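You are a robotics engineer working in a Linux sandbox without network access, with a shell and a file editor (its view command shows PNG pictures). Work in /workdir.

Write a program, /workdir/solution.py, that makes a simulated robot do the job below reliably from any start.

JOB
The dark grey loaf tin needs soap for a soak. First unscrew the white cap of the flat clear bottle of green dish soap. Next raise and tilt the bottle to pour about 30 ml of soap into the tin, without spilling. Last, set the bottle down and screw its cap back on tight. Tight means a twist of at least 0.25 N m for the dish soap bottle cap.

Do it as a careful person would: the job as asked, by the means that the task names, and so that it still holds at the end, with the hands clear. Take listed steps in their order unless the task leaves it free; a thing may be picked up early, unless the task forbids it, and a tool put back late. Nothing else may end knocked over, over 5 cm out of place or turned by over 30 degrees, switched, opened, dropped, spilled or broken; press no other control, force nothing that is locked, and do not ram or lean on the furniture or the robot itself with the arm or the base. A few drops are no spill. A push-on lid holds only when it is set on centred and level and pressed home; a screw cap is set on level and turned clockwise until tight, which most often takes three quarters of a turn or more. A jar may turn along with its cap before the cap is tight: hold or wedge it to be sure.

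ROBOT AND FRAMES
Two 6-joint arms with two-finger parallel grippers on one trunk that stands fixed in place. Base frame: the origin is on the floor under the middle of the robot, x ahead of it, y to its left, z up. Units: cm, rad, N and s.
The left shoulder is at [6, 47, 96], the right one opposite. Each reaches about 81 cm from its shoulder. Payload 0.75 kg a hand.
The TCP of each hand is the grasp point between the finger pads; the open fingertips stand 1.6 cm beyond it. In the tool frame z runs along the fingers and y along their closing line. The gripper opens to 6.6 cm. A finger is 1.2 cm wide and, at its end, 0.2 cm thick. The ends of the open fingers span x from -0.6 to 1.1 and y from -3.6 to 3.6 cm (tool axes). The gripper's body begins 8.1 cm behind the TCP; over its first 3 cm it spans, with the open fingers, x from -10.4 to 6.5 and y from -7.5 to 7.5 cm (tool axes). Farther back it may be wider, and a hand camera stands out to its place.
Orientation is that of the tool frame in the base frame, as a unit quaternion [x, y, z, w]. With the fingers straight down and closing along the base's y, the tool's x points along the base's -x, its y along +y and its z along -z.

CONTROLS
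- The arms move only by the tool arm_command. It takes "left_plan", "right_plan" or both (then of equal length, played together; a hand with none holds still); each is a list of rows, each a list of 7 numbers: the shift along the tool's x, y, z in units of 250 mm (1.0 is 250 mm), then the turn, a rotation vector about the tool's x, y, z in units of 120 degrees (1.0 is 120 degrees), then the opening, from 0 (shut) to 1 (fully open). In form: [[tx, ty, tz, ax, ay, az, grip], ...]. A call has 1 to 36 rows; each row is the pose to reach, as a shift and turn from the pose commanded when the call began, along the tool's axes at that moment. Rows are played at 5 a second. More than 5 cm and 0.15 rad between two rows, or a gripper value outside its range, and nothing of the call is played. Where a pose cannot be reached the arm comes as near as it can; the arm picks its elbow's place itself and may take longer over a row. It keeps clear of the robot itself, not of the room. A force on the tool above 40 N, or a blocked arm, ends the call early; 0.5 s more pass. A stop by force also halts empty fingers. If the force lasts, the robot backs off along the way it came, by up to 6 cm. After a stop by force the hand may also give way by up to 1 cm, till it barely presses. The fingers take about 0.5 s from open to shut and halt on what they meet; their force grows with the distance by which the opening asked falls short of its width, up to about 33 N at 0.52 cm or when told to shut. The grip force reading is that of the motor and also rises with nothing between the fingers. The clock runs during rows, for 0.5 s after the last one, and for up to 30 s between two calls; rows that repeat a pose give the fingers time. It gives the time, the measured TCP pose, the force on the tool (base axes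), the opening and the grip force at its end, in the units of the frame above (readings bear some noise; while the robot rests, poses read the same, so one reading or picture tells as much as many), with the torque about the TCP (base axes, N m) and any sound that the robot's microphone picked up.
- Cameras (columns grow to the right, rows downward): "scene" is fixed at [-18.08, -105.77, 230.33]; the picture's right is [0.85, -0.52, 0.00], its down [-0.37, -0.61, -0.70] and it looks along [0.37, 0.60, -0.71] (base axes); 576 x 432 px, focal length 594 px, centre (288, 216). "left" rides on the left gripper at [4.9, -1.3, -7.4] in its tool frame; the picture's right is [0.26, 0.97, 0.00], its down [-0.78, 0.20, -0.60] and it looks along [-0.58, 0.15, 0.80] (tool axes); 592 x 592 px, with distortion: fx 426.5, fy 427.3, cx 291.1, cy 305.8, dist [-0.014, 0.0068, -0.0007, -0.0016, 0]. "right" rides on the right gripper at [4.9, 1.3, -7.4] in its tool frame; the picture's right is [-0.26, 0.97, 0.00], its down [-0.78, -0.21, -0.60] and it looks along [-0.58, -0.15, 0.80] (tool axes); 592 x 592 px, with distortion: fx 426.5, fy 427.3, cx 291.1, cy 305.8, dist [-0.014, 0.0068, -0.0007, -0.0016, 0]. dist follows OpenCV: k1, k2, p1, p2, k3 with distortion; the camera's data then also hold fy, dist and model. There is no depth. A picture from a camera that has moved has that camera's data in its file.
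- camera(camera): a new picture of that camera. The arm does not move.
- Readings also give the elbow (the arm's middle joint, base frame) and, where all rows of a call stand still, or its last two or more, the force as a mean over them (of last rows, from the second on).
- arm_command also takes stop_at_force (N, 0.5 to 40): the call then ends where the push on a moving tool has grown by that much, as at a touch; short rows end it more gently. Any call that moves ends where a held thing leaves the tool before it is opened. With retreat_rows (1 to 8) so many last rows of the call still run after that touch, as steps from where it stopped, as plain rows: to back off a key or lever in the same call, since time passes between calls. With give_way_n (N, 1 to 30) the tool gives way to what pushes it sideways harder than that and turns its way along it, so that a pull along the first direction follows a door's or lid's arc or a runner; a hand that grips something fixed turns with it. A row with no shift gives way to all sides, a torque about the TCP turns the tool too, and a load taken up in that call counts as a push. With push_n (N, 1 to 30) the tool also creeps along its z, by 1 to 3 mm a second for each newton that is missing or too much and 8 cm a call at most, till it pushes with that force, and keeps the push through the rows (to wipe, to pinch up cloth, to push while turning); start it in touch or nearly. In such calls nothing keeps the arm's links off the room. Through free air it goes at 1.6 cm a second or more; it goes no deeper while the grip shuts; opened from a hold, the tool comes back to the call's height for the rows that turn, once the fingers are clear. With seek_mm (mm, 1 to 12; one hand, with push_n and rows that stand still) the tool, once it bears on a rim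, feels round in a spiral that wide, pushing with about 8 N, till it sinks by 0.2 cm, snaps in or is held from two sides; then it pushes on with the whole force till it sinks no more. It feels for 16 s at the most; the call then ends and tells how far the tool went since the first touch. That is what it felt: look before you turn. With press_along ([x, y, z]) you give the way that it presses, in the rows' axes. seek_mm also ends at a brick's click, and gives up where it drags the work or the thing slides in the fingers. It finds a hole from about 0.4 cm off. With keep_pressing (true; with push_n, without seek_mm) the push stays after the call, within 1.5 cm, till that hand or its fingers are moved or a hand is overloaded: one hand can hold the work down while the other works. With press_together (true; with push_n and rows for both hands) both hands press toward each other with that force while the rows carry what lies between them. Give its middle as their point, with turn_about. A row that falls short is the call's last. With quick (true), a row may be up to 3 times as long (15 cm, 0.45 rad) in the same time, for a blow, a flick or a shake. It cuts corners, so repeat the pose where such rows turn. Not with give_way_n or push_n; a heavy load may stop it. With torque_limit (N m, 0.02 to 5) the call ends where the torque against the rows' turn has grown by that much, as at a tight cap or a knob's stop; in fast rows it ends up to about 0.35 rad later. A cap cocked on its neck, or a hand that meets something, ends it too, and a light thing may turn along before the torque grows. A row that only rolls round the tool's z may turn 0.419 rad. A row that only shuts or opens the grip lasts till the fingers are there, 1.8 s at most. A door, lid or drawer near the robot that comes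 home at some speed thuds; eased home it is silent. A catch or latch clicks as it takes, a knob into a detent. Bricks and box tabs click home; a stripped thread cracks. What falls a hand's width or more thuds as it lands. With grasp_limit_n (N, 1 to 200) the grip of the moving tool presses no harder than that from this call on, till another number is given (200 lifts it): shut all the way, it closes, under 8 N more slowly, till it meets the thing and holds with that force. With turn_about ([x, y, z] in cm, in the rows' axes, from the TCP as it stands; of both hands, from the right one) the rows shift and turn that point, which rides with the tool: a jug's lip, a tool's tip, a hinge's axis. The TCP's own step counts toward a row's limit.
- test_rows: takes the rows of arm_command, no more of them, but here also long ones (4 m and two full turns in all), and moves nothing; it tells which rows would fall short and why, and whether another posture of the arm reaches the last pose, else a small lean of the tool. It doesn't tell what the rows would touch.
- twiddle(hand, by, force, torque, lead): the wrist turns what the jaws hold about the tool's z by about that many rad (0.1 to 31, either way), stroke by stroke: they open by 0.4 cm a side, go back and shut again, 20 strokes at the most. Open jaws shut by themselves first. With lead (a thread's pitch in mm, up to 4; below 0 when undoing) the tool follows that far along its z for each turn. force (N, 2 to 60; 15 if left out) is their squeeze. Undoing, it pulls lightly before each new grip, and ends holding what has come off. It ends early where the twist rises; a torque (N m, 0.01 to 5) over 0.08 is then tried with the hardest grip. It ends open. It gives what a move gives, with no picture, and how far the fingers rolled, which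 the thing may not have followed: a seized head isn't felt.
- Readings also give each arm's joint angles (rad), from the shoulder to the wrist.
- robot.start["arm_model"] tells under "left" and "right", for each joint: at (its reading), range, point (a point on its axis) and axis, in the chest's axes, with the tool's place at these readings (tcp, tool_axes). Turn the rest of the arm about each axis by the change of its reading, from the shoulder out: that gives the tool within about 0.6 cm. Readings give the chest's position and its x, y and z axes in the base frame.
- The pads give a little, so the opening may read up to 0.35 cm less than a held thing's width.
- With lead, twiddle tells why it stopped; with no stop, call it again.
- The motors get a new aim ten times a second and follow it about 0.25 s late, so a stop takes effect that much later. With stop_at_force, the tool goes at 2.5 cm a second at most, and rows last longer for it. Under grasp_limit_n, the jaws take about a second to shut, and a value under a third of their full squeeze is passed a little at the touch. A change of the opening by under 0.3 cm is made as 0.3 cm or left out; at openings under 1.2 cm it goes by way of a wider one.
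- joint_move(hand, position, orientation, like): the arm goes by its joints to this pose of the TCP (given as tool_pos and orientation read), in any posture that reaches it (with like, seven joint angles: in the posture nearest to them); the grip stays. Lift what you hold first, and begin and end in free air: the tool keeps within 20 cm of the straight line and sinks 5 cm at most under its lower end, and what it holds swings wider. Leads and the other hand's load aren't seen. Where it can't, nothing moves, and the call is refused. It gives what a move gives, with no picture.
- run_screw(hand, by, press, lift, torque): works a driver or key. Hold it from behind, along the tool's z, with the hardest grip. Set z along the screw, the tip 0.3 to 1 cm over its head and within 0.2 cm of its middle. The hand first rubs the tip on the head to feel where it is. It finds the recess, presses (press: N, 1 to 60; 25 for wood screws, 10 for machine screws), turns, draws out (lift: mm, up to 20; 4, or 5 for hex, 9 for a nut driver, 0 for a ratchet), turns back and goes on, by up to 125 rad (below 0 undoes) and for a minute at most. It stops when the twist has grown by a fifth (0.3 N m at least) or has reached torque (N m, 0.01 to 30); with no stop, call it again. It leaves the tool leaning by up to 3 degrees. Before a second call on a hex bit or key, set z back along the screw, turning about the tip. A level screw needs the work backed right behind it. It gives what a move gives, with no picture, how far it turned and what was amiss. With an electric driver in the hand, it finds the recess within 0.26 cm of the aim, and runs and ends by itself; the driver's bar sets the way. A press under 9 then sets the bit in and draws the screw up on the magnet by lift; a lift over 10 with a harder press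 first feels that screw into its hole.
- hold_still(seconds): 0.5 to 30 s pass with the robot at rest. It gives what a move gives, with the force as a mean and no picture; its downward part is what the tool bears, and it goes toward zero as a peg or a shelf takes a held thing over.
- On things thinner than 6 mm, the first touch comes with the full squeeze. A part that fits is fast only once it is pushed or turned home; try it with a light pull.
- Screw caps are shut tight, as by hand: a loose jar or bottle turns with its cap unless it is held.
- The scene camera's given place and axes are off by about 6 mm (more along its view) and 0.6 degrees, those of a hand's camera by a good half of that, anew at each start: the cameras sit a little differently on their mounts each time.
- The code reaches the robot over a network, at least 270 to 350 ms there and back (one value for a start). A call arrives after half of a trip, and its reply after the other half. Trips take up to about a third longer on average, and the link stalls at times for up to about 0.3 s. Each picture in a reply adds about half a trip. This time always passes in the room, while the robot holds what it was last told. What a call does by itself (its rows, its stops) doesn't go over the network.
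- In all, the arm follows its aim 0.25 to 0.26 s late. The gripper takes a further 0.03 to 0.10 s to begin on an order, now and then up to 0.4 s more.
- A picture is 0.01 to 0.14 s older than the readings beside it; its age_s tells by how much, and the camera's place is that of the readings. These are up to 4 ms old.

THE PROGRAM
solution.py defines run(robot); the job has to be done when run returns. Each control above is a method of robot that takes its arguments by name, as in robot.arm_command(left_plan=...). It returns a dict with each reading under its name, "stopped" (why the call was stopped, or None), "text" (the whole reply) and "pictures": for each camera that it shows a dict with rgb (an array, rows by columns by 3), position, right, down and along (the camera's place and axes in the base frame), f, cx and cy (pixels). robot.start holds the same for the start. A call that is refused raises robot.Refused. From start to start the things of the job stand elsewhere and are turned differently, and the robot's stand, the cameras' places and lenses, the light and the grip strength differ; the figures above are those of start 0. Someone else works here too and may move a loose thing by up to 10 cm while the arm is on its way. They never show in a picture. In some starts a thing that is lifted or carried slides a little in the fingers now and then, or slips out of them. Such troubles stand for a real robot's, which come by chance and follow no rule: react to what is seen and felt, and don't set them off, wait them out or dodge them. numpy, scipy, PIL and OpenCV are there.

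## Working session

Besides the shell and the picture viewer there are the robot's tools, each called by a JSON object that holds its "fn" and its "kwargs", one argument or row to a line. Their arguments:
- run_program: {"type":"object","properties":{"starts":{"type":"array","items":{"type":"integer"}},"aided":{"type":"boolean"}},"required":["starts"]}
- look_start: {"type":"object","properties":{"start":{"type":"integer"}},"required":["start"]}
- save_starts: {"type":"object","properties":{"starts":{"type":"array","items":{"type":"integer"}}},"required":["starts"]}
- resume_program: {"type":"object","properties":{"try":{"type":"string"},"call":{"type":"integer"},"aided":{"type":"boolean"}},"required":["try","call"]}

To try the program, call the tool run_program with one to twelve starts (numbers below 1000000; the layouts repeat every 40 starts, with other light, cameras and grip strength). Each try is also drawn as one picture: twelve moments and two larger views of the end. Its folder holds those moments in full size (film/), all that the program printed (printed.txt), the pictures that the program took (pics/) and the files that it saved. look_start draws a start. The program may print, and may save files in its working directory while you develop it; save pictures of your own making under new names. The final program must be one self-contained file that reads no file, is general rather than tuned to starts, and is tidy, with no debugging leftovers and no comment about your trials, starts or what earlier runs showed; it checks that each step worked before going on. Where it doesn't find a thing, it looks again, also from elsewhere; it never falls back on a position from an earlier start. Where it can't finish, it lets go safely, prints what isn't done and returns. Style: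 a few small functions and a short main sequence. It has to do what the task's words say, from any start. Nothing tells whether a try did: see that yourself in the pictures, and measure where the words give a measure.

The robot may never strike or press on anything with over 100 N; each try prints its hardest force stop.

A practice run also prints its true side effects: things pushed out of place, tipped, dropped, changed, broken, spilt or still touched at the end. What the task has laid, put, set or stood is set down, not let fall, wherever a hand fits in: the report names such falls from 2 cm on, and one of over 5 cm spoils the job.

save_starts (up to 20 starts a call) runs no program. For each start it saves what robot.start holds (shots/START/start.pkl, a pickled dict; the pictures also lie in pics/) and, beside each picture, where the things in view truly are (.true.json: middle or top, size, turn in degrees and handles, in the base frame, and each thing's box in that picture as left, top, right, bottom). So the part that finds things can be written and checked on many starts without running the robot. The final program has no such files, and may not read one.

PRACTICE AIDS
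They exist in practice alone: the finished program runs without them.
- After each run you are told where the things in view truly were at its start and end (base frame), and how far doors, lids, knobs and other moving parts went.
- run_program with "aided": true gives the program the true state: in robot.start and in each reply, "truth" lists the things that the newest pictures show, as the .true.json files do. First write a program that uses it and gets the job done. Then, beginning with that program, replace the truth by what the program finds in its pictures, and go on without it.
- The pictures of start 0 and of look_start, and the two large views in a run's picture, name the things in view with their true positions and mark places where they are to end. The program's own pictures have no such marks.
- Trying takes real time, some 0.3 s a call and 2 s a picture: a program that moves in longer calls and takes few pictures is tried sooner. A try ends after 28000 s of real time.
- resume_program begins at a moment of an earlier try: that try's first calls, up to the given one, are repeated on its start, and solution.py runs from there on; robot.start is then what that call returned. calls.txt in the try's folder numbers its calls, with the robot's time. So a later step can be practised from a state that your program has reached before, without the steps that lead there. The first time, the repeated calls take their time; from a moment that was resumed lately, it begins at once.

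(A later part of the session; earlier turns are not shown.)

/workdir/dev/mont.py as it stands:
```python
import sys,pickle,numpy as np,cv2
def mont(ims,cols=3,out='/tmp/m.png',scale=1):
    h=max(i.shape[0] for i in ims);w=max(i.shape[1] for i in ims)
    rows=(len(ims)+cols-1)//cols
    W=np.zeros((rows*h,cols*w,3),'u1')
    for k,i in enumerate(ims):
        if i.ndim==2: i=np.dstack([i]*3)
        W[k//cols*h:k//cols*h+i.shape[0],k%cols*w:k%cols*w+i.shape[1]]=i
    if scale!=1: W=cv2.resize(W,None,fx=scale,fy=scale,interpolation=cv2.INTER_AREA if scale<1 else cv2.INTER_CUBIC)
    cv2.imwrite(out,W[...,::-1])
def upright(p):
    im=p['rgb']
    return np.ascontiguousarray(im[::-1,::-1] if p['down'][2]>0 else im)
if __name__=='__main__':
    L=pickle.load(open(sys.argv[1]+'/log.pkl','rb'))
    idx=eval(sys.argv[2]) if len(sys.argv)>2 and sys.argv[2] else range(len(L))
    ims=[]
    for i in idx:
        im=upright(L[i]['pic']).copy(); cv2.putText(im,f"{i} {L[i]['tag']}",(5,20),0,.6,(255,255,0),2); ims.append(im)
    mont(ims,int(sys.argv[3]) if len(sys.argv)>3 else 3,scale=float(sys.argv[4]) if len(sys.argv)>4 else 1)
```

```bash
cd /workdir && ls -la . src dev runs && cat src/a_head.py src/b_arm.py
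```

```text
.:
total 48
drwxr-xr-x  8 agent agent  4096 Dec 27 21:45 .
drwxr-xr-x 22 root  root   4096 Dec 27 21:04 ..
drwxr-xr-x  2 agent agent  4096 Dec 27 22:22 dev
drwxr-xr-x  2 agent agent  4096 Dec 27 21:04 pics
drwxr-xr-x 19 agent agent  4096 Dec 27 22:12 runs
drwxr-xr-x 42 agent agent  4096 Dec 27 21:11 shots
-rw-r--r--  1 agent agent 11536 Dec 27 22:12 solution.py
drwxr-xr-x  2 agent agent  4096 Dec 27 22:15 src
drwxr-xr-x  3 agent agent  4096 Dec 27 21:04 start0
-rw-r--r--  1 agent agent   699 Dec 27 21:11 tab.py

dev:
total 108
drwxr-xr-x 2 agent agent 4096 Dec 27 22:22 .
drwxr-xr-x 8 agent agent 4096 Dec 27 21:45 ..
-rw-r--r-- 1 agent agent 5421 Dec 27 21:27 base.py
-rw-r--r-- 1 agent agent 1055 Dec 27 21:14 e1.py
-rw-r--r-- 1 agent agent 1486 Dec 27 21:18 e2.py
-rw-r--r-- 1 agent agent 1707 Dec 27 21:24 e3.py
-rw-r--r-- 1 agent agent 1035 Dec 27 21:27 e4.py
-rw-r--r-- 1 agent agent  946 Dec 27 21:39 e5.py
-rw-r--r-- 1 agent agent 2527 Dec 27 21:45 e6.py
-rw-r--r-- 1 agent agent  964 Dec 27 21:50 e7.py
-rw-r--r-- 1 agent agent 1002 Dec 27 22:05 e8.py
-rw-r--r-- 1 agent agent  655 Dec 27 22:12 e9.py
-rw-r--r-- 1 agent agent  920 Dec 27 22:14 fm.py
-rw-r--r-- 1 agent agent 1320 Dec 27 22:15 h.py
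-rw-r--r-- 1 agent agent 2145 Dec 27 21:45 hook.py
-rw-r--r-- 1 agent agent 1033 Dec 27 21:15 mont.py
-rw-r--r-- 1 agent agent 1281 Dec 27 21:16 ov.py
-rw-r--r-- 1 agent agent 1887 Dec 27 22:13 rect.py
-rw-r--r-- 1 agent agent  498 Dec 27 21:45 t.py
-rw-r--r-- 1 agent agent  568 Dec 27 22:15 t1.py
-rw-r--r-- 1 agent agent  492 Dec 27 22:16 t2.py
-rw-r--r-- 1 agent agent  521 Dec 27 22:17 t3.py
-rw-r--r-- 1 agent agent  909 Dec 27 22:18 t4.py
-rw-r--r-- 1 agent agent 1261 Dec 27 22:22 t5.py
-rw-r--r-- 1 agent agent  936 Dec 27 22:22 t6.py
-rw-r--r-- 1 agent agent 1608 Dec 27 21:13 top.py

runs:
total 76
drwxr-xr-x 19 agent agent 4096 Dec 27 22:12 .
drwxr-xr-x  8 agent agent 4096 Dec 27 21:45 ..
drwxr-xr-x  4 agent agent 4096 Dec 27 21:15 003_start0
drwxr-xr-x  4 agent agent 4096 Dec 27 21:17 004_start1
drwxr-xr-x  4 agent agent 4096 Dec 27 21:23 005_start1
drwxr-xr-x  4 agent agent 4096 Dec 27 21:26 006_start1
drwxr-xr-x  4 agent agent 4096 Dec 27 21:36 007_start1
drwxr-xr-x  4 agent agent 4096 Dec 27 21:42 008_start2
drwxr-xr-x  4 agent agent 4096 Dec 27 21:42 008_start4
drwxr-xr-x  4 agent agent 4096 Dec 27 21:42 008_start5
drwxr-xr-x  4 agent agent 4096 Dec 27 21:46 009_start13
drwxr-xr-x  4 agent agent 4096 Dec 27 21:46 009_start17
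drwxr-xr-x  4 agent agent 4096 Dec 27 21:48 009_start24
drwxr-xr-x  4 agent agent 4096 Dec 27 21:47 009_start3
drwxr-xr-x  4 agent agent 4096 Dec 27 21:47 009_start39
drwxr-xr-x  4 agent agent 4096 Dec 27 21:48 009_start7
drwxr-xr-x  4 agent agent 4096 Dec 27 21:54 010_start7
drwxr-xr-x  4 agent agent 4096 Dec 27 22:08 011_start7
drwxr-xr-x  4 agent agent 4096 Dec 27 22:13 012_start1

src:
total 32
drwxr-xr-x 2 agent agent 4096 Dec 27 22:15 .
drwxr-xr-x 8 agent agent 4096 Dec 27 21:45 ..
-rw-r--r-- 1 agent agent 1197 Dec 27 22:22 a_head.py
-rw-r--r-- 1 agent agent 6617 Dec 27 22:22 b_arm.py
-rw-r--r-- 1 agent agent 8850 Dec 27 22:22 c_see.py
"""Pour about 30 ml of dish soap into the loaf tin and close the bottle again.

The right hand carries, holds and tilts the bottle; the left hand works the cap and watches.
Lengths are in cm; angles are in degrees, except for joints and turns of the cap (rad).
"""
import cv2
import numpy as np
from scipy import ndimage, optimize
from scipy.spatial.transform import Rotation

UP = np.array([0.0, 0.0, 1.0])
COUNTER = 90.0                       # height of the worktop
CAP_RADIUS, CAP_HEIGHT, CAP_TOP = 1.5, 1.8, 21.7
MOUTH_HEIGHT = 21.3
TIN_SIZE = (25.0, 13.0, 7.0)


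class Failed(Exception):
    """A step didn't work and can't be tried again."""


class Slipped(Failed):
    """A hand has lost what it held."""


def turn(axis, degrees):
    return Rotation.from_rotvec(np.asarray(axis, float) * np.radians(degrees)).as_matrix()


def ahead(heading):
    return turn(UP, heading)[:, 0]


def attitude(heading, pitch, roll=0.0):
    """Tool axes with the fingers along heading, pitch below level; at roll 0 the camera is underneath."""
    return turn(UP, heading) @ turn([0, 1, 0], 90 + pitch) @ turn(UP, roll)


def wrap(angle, period):
    return (angle + period / 2) % period - period / 2




# ---------------------------------------------------------------- arms

class Arm:
    """One arm: its kinematics, its last readings, and moves that make up for joint friction."""
    UPPER, FORE, HAND, CRANK = 30.59, 29.99, 19.97, 0.196

    def __init__(self, robot, name):
        self.robot, self.name = robot, name
        self.side = 1 if name == "right" else -1
        self.shoulder = np.array([6.0, -47.0 * self.side, 96.0])
        self.lag = np.radians([[-0.15, 0.1, 0, -0.1, 0, -0.2, 0], [0.2, 2.2, 0, 1.0, 0, 0.4, 0]])
        self.way = np.zeros(7, int)          # row of self.lag that holds for each joint
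        self.grip = 1.0
        self.read(robot.start)
        self.aim = (self.pos, self.axes)

    def read(self, reply):
        self.pos = np.array(reply[self.name + "_tool_pos"])
        self.axes = Rotation.from_quat(reply[self.name + "_orientation"]).as_matrix()
        self.joints = np.array(reply[self.name + "_joint angles"])
        self.opening = reply[self.name + "_opening"]
        return reply

    def facing(self, point):
        return np.degrees(np.arctan2(point[1] - self.shoulder[1], point[0] - self.shoulder[0]))

    def stretch(self, pos, axes):
        """Distance of the wrist from the shoulder as a share of the most there is."""
        return np.linalg.norm(pos - self.HAND * axes[:, 2] - self.shoulder) / (self.UPPER + self.FORE)

    def pose_of(self, q):
        pan, upper, fore = self.side * q[0], q[1] + self.CRANK, q[1] + q[3]
        axes = (Rotation.from_euler("ZY", [pan, fore])
                * Rotation.from_euler("ZYZ", [self.side * q[4], q[5], self.side * q[6]])).as_matrix()
        out = self.UPPER * np.sin(upper) + self.FORE * np.sin(fore)
        high = self.UPPER * np.cos(upper) + self.FORE * np.cos(fore)
        return self.shoulder + [out * np.cos(pan), out * np.sin(pan), high] + self.HAND * axes[:, 2], axes

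    def joints_for(self, pos, axes):
        if self.stretch(pos, axes) > 0.999:
            raise Failed(f"the {self.name} arm can't reach {np.round(pos)}")
        wrist = pos - self.HAND * axes[:, 2] - self.shoulder
        a, b, d = self.UPPER, self.FORE, np.linalg.norm(wrist)
        pan, lean = np.arctan2(wrist[1], wrist[0]), np.arccos(wrist[2] / d)
        upper = lean - np.arccos((a * a + d * d - b * b) / (2 * a * d)) - self.CRANK
        fore = lean + np.arccos((b * b + d * d - a * a) / (2 * b * d))
        m = Rotation.from_euler("ZY", [pan, fore]).as_matrix().T @ axes
        twist, bend = np.arctan2(m[1, 2], m[0, 2]), np.arccos(np.clip(m[2, 2], -1, 1))
        roll = np.arctan2(m[1, 0] - m[0, 1], m[0, 0] + m[1, 1]) - twist
        options = [np.array([self.side * pan, upper, 0, fore - upper, self.side * wrap(twist + flip, 2 * np.pi),
                             sign * bend, self.side * wrap(roll - flip, 2 * np.pi)])
                   for flip, sign in ((0, 1), (np.pi, -1))]
        return min(options, key=lambda q: abs(q[4] - self.joints[4] / 2))

    def send(self, poses, **options):
        """Play poses as they are; returns why the arm stopped early, or None."""
        while poses:
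            (pos, axes), rows = self.aim, []
            for p, r in poses[:36]:
                spin = Rotation.from_matrix(axes.T @ r).as_rotvec(degrees=True)
                if np.linalg.norm(spin) > 170:
                    break
                rows.append([*(axes.T @ (p - pos) / 25), *spin / 120, self.grip])
            reply = self.read(self.robot.arm_command(**{self.name + "_plan": np.array(rows).tolist()}, **options))
            if reply["stopped"]:
                self.aim = (self.pos, self.axes)
                return reply["stopped"]
            self.aim, poses = poses[len(rows) - 1], poses[len(rows):]
        return None

    def drive(self, goal, step=4.0):
        """Go by the joints, asking for as much more as friction will hold each of them back."""
        self.way = np.where(np.abs(goal - self.joints) > 0.0015, goal < self.joints, self.way)
        first, end = np.array([self.joints, goal]) - self.lag[self.way, range(7)]
        length = np.linalg.norm(self.pose_of(end)[0] - self.pose_of(first)[0])
        count = int(1.6 * max(length / step, np.abs(end - first).max() / 0.13)) + 2
        poses = [self.aim]
        for share in 0.5 - 0.5 * np.cos(np.linspace(0, np.pi, count + 1)[1:]):
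            poses += between(poses[-1], self.pose_of(first + share * (end - first)))
        stopped = self.send(poses[1:])
        if stopped:
            raise (Slipped if "left the tool" in stopped else Failed)(f"the {self.name} arm was stopped: {stopped}")
        return end

    def go(self, pos, axes=None, within=0.6, step=4.0):
        """Move through free air, and again while the readings are too far off."""
        goal = self.joints_for(np.asarray(pos, float), self.axes if axes is None else axes)
        for _ in range(4):
            for_real = np.abs(goal - self.joints) > 0.0015
            asked = self.drive(goal, step)
            for j in (0, 1, 3, 5):
                if for_real[j]:
                    self.lag[self.way[j], j] = np.clip(self.joints[j] - asked[j], -0.1, 0.1)
            if np.linalg.norm(self.pos - self.pose_of(goal)[0]) < within:
                break

    def roll(self, angle, rise=0.0, rate=0.35, **options):
        """Turn the wrist about the fingers (rad, clockwise seen from the wrist)."""
        pos, axes = self.aim
        return self.send([(pos + rise * s * UP, axes @ turn(UP, np.degrees(angle * s)))
                          for s in np.linspace(0, 1, int(abs(angle) / rate) + 2)[1:]], **options)

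    def fingers(self, grip):
        self.grip = grip
        self.send([self.aim] * 2)
        return self.opening

    def lower(self, pos, axes, most):
        """Sink from pos in small steps until the tool, or what it holds, bears on something."""
        for drop in np.arange(0.35, most, 0.35):
            height = self.pos[2]
            self.drive(self.joints_for(pos - drop * UP, axes))
            if height - self.pos[2] < 0.12 and self.pos[2] - (pos[2] - drop) > 0.5:
                return True
        return False

    def look(self):
        return View(self.robot.camera(camera=self.name)["pictures"][self.name], self)


def between(start, end):
    """Poses on the straight way to end, each within a row's reach of the one before."""
    shift, spin = end[0] - start[0], Rotation.from_matrix(end[1] @ start[1].T)
    count = int(max(np.linalg.norm(shift) / 4.8, spin.magnitude() / 0.145)) + 1
    return [(start[0] + shift * s, (spin ** s).as_matrix() @ start[1]) for s in np.arange(1, count + 1) / count]
```

```bash
cd /workdir && cat src/c_see.py && cat dev/hook.py dev/h.py
```

```text
# ---------------------------------------------------------------- shapes

def rings(sections, power=2.0, count=48):
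    """Level superellipses, one for each (height, half length, half width)."""
    height, a, b = np.array(sections, float).T[:, :, None]
    t = np.linspace(0, 2 * np.pi, count, endpoint=False)
    radius = (np.abs(np.cos(t)) ** power + np.abs(np.sin(t)) ** power) ** (-1 / power)
    return np.stack(np.broadcast_arrays(a * radius * np.cos(t), b * radius * np.sin(t), height), axis=-1)


def along_loop(points):
    return np.roll(points, -1, axis=-2) - np.roll(points, 1, axis=-2)


def unit(v):
    return v / np.linalg.norm(v, axis=-1, keepdims=True)


def skin(sections, power=2.0, spacing=0.25):
    """Points and normals of a smooth surface through the sections."""
    sections = np.array(sections, float)
    run = np.r_[0, np.cumsum(np.linalg.norm(np.diff(sections[:, :2], axis=0), axis=1))]
    points = rings(np.transpose([np.interp(np.arange(0, run[-1], spacing), run, c) for c in sections.T]), power)
    return points, unit(np.cross(along_loop(points), np.gradient(points, axis=0)))


def oblong(height, a, b, corner):
    """A level rectangle with round corners, as evenly spaced points."""
    t = np.linspace(0, 2 * np.pi, 41) + 1e-3
    way = np.c_[np.cos(t), np.sin(t)]
    line = np.sign(way) * [a - corner, b - corner] + corner * way
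    run = np.r_[0, np.cumsum(np.linalg.norm(np.diff(line, axis=0), axis=1))]
    return np.c_[np.transpose([np.interp(np.arange(0, run[-1], 0.8), run, c) for c in line.T]),
                 np.full(len(np.arange(0, run[-1], 0.8)), height)]


def label(low, high, half, side):
    """The border of a label on one of the bottle's flat sides."""
    x, z, _ = rings([(0, half, (high - low) / 2)], 4)[0].T
    z = z + (low + high) / 2
    a, b = (np.interp(z, *np.transpose(BODY)[[0, k]]) for k in (1, 2))
    return np.c_[x, side * b * (1 - np.abs(x / a) ** 2.6) ** (1 / 2.6), z]


class Shape:
    """Smooth surfaces and closed lines, about a point on the worktop."""

    def __init__(self, skins=(), loops=(), hidden=None):
        self.skins, self.loops, self.hidden = skins, loops, hidden

    def outline(self, eye):
        """Points of the edges that show from eye, and the way that they run."""
        parts = [(loop, along_loop(loop)) for loop in self.loops]
        for points, normals in self.skins:
            front = np.sum(normals * (points - eye), axis=-1) < 0
            rim = front & ~ndimage.minimum_filter(front, footprint=[[0, 1, 0], [1, 1, 1], [0, 1, 0]], mode="nearest")
            parts.append((points[rim], np.cross(normals[rim], points[rim] - eye)))
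        points, ways = (np.concatenate(column) for column in zip(*parts))
        shown = ~self.hidden(points, eye) if self.hidden else np.ones(len(points), bool)
        return points[shown], ways[shown]


def crossing(points, eye, height):
    """Where the sight lines to the points pass through a height."""
    return (eye + (points - eye) * ((eye[2] - height) / (eye[2] - points[..., 2:])))[..., :2]


def behind_rim(points, eye):
    return (points[..., 2] < 6) & np.any(np.abs(crossing(points, eye, 6.7)) > [11.6, 5.6], axis=-1)


def behind_cap(points, eye):
    return (points[:, 2] < 19.5) & (np.min([np.linalg.norm(crossing(points, eye, h), axis=1) for h in (20, 21.6)], 0) < 1.5)


BODY = [(0, 3.0, 1.5), (0.05, 3.4, 1.85), (0.4, 3.7, 2.1), (3, 3.92, 2.25), (4.5, 3.95, 2.25), (8, 3.75, 2.2),
        (10, 3.5, 2.1), (12.5, 3.33, 2.0), (14, 3.55, 2.1), (15.5, 3.8, 2.2), (16.5, 3.6, 2.15), (17.5, 3.1, 2.1),
        (18.3, 2.4, 1.9), (18.9, 1.3, 1.3)]
CAP_SKIN = skin([(h, r, r) for h, r in ((19.9, 1.3), (19.9, 1.58), (20.3, 1.58), (20.4, 1.48), (21.55, 1.46),
                                        (21.7, 1.3), (21.7, 1.0))], spacing=0.1)
CAP_RIM = rings([(21.62, 1.42, 1.42)])[0]
CAP = Shape([CAP_SKIN], [CAP_RIM])
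BOTTLE = Shape([CAP_SKIN, skin(BODY, 2.6, 0.4)], [CAP_RIM, label(1.7, 13, 3.0, -1), label(2.7, 10.6, 2.6, 1)], behind_cap)
NECK = Shape(loops=list(rings([(21.3, 1.27, 1.27), (21.3, 1.05, 1.05)])))
TIN = Shape([], [oblong(6.65, 12.5, 6.5, 1.6), oblong(6.65, 11.7, 5.7, 0.9), oblong(0.3, 10.5, 4.5, 0.5)], behind_rim)


# ---------------------------------------------------------------- pictures

class View:
    """A picture of a hand's camera, with its edges and the part that the fingers leave free."""
    FINGER = np.array([[-0.8, -0.1, 1.8], [1.3, -0.1, 1.8], [-2.2, 0, -5], [-2.2, 3.2, -5], [2.9, 3.2, -5]])

    def __init__(self, picture, arm):
        self.lens = np.array([[picture["f"], 0, picture["cx"]], [0, picture.get("fy", picture["f"]), picture["cy"]],
                              [0, 0, 1]])
        self.rgb = cv2.undistort(np.asarray(picture["rgb"], np.uint8), self.lens,
                                 np.array(picture.get("dist", [0] * 5), float)).astype(np.float32)
        self.eye, self.pivot = np.array(picture["position"]), arm.pos
        self.axes = np.array([picture["right"], picture["down"], picture["along"]])
        self.free = np.zeros(self.rgb.shape[:2], np.uint8)
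        self.free[4:-4, 4:-4] = 1
        for side in (1, -1):
            self.hide((self.FINGER + [0, arm.opening / 2, 0]) * [1, side, 1] @ arm.axes.T + arm.pos)
        smooth = np.sqrt(cv2.GaussianBlur(self.rgb, (0, 0), 0.8) + 8)
        gradient = cv2.Sobel(smooth, -1, 1, 0) + 1j * cv2.Sobel(smooth, -1, 0, 1)
        power = np.sum(np.abs(gradient) ** 2, axis=2)
        self.edges = np.sum(gradient ** 2, axis=2) / (ndimage.maximum_filter(power, MAXF) + EPS)

    def pixels(self, points):
        """Places in the picture as column + i row."""
        q = (points - self.eye) @ (self.lens @ self.axes).T
        return (q[..., 0] + 1j * q[..., 1]) / np.maximum(q[..., 2], 0.5)

    def hide(self, points):
        at = self.pixels(points)
        cv2.fillConvexPoly(self.free, cv2.convexHull(np.c_[at.real, at.imag].astype(np.int32)), 0)

    def sample(self, image, at):
        rows, columns = image.shape[:2]
        return image[np.clip(at.imag + 0.5, 0, rows - 1).astype(int), np.clip(at.real + 0.5, 0, columns - 1).astype(int)]

    def place(self, points, poses):
        """Where the camera takes the points to be; a pose is x, y, z, yaw and the camera's own lean."""
        lean = Rotation.from_rotvec(poses[:, 4:] @ np.eye(2, 3), degrees=True).as_matrix()
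        spin = Rotation.from_rotvec(poses[:, 3:4] * UP, degrees=True).as_matrix()
        shift = np.einsum("mij,mj->mi", lean, poses[:, :3] - self.pivot) + self.pivot
        return points @ np.swapaxes(lean @ spin, 1, 2) + shift[:, None]

    def trace(self, shape, pose, poses):
        points, ways = shape.outline(turn(UP, -pose[3]) @ (self.eye - pose[:3]))
        at = self.pixels(self.place(points, poses))
        way = self.pixels(self.place(points + 0.1 * unit(ways), poses)) - at
        return at, way / (np.abs(way) + 1e-9)

    def match(self, shape, pose, poses, field):
        """For each pose, how well the picture's edges follow the outline, and what share of it is in view."""
        at, way = self.trace(shape, pose, poses)
        return -np.mean((self.sample(field, at) * np.conj(way) ** 2).real, axis=1), self.sample(self.free, at).mean(axis=1)

    def find(self, shape, guess, span, coarse=0.5, count=4000):
        """The pose within span of guess (x, y, z, yaw) at which the shape's edges fit best, and how well."""
        rng = np.random.default_rng(0)
        guess, span = np.r_[guess, 0, 0], np.r_[span, 7, 7]
        poses, best = guess + span * rng.uniform(-1, 1, (count, 6)) * [1, 1, 0.5, 1, 0.5, 0.5], guess
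        widest = coarse * self.lens[0, 0] / np.linalg.norm(guess[:3] + 15 * UP - self.eye)
        for blur in np.geomspace(max(widest, 1.5), FINE, ROUNDS):
            field = ndimage.gaussian_filter(self.edges * self.free, blur)
            fits, seen = np.hstack([self.match(shape, best, part, field)
                                    for part in np.array_split(poses, len(poses) // 500)])
            off = ((poses - guess) / (span + 1e-6)) ** 2
            cost = 0.03 * off[:, [2, 4, 5]].sum(axis=1) + (off.max(axis=1) > 1) - fits / (seen + 0.3)
            order = np.argsort(cost)[:40]
            best, fit = poses[order[0]], fits[order[0]] / max(seen[order[0]], 0.4)
            at, way = self.trace(shape, best, best + 0.02 * np.r_[np.zeros((1, 6)), np.diag(span)])
            slope = (((at[1:] - at[0]) * np.conj(way[0])).imag / (0.02 * blur))[:, self.sample(self.free, at[0]) > 0]
            spread = np.linalg.inv(slope @ slope.T / max(slope.shape[1], 1) + 12 * np.eye(6))
            steps = rng.multivariate_normal(np.zeros(6), STEP * spread, (24, 40)) * span
            poses = np.r_[poses[order], (poses[order] + steps).reshape(-1, 6)]
        return best, fit
EPS, ROUNDS, STEP, MAXF, FINE = 3.0, 12, 0.3, 5, 0.6

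# ---- development logging
import pickle, builtins, traceback, sys
_out = open('out.txt', 'w')
def log(*a): builtins.print(*a, file=_out, flush=True)
print = log
np.set_printoptions(precision=2, suppress=True, linewidth=170)
def _where():
    f = sys._getframe(2); names = []
    while f and f.f_code.co_name != 'run':
        names.append(f.f_code.co_name); f = f.f_back
    return '<'.join(n for n in names if n not in ('send', 'follow', '<listcomp>', 'job', '_run'))
class Spy:
    def __init__(s, robot):
        s._r = robot; s.start = robot.start; s.Refused = robot.Refused; s.LOG = []; s.last = robot.start; s.n = 0; s.T = {}; s.note(robot.start)
    def note(s, r):
        for t in r.get('truth', []): s.T[t['name']] = t
    def brief(s):
        return ' '.join(f"{k}{t['centre']} y{t['yaw']:.0f} t{t['tilt']}" for k, t in (('B', s.T.get('dish soap bottle')), ('C', s.T.get('dish soap bottle cap'))) if t)
    def __getattr__(s, name):
        f = getattr(s._r, name)
        def call(**k):
            r = f(**k); s.n += 1; s.note(r)
            if name == 'camera':
                c = k['camera']
                s.LOG.append(dict(tag=_where(), cam=c, n=s.n, pic=r['pictures'][c], r=dict(truth=list(s.T.values())), last={a: b for a, b in s.last.items() if a not in ('pictures', 'truth', 'arm_model')}))
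                log(f'{s.n} PIC{len(s.LOG) - 1} {c} {_where()}')
            elif 'time' in r:
                s.last = r; h = k.get('hand') or ('left' if 'left_plan' in k else 'right')
                ex = ' | '.join(l for l in r['text'].split('\n') if not l.startswith(('left', 'right', 'chest', 'time')))
                log(f"{s.n} {r['time']:.0f}s {h[0]} {_where()} {np.array(r[h + '_tool_pos'])} o{r[h + '_opening']} q{np.array(r[h + '_joint angles'])[[0, 1, 3, 4, 5, 6]]} F{np.round(r[h + '_ft_force'])} Mz{r[h + '_moment'][2]} {s.brief()} {r['stopped'] or ''} {ex}")
            return r
        return call
_run = run
def run(robot):
    spy = Spy(robot)
    try: _run(spy)
    except Exception: log(traceback.format_exc()); builtins.print(traceback.format_exc()[-600:])
    pickle.dump(spy.LOG, open('log.pkl', 'wb'))
import sys,pickle,time,types,glob
sys.path.insert(0,'/workdir/dev')
from mont import mont
for f in ('a_head','b_arm','c_see'): exec(open(f'/workdir/src/{f}.py').read())
np.set_printoptions(precision=2,suppress=True,linewidth=170)
_c={}
def load(run):
    if run not in _c: _c.clear(); _c[run]=pickle.load(open(f'/workdir/runs/{run}/log.pkl','rb'))
    return _c[run]
def view(e):
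    c,r=e['cam'],e['last']
    return View(e['pic'],types.SimpleNamespace(pos=np.array(r[c+'_tool_pos']),axes=Rotation.from_quat(r[c+'_orientation']).as_matrix(),opening=r[c+'_opening']))
def true(e,name):
    for t in e['r']['truth']:
        if t['name']==name: return np.r_[t['centre'][:2],90,t['yaw']]
def draw(v,shape,pose,text='',crop=None,im=None):
    if im is None: im=(255*(v.rgb/255)**.7).astype('u1'); im[v.free==0]//=2
    at,_=v.trace(shape,pose,pose[None]); at=at[0]
    if crop:
        c=at.mean(); s=max(np.ptp(at.real),np.ptp(at.imag))*.65+10; k=crop/(2*s)
        M=np.array([[k,0,crop/2-k*c.real],[0,k,crop/2-k*c.imag]]); im=cv2.warpAffine(im,M,(crop,crop),flags=cv2.INTER_CUBIC); at=(at-c)*k+crop/2*(1+1j)
    for p in at: cv2.circle(im,(int(round(p.real)),int(round(p.imag))),1,(255,0,255),-1)
    if v.axes[1,2]>0: im=np.ascontiguousarray(im[::-1,::-1])
    cv2.putText(im,text,(4,16),0,.5,(255,255,0),1); return im
```

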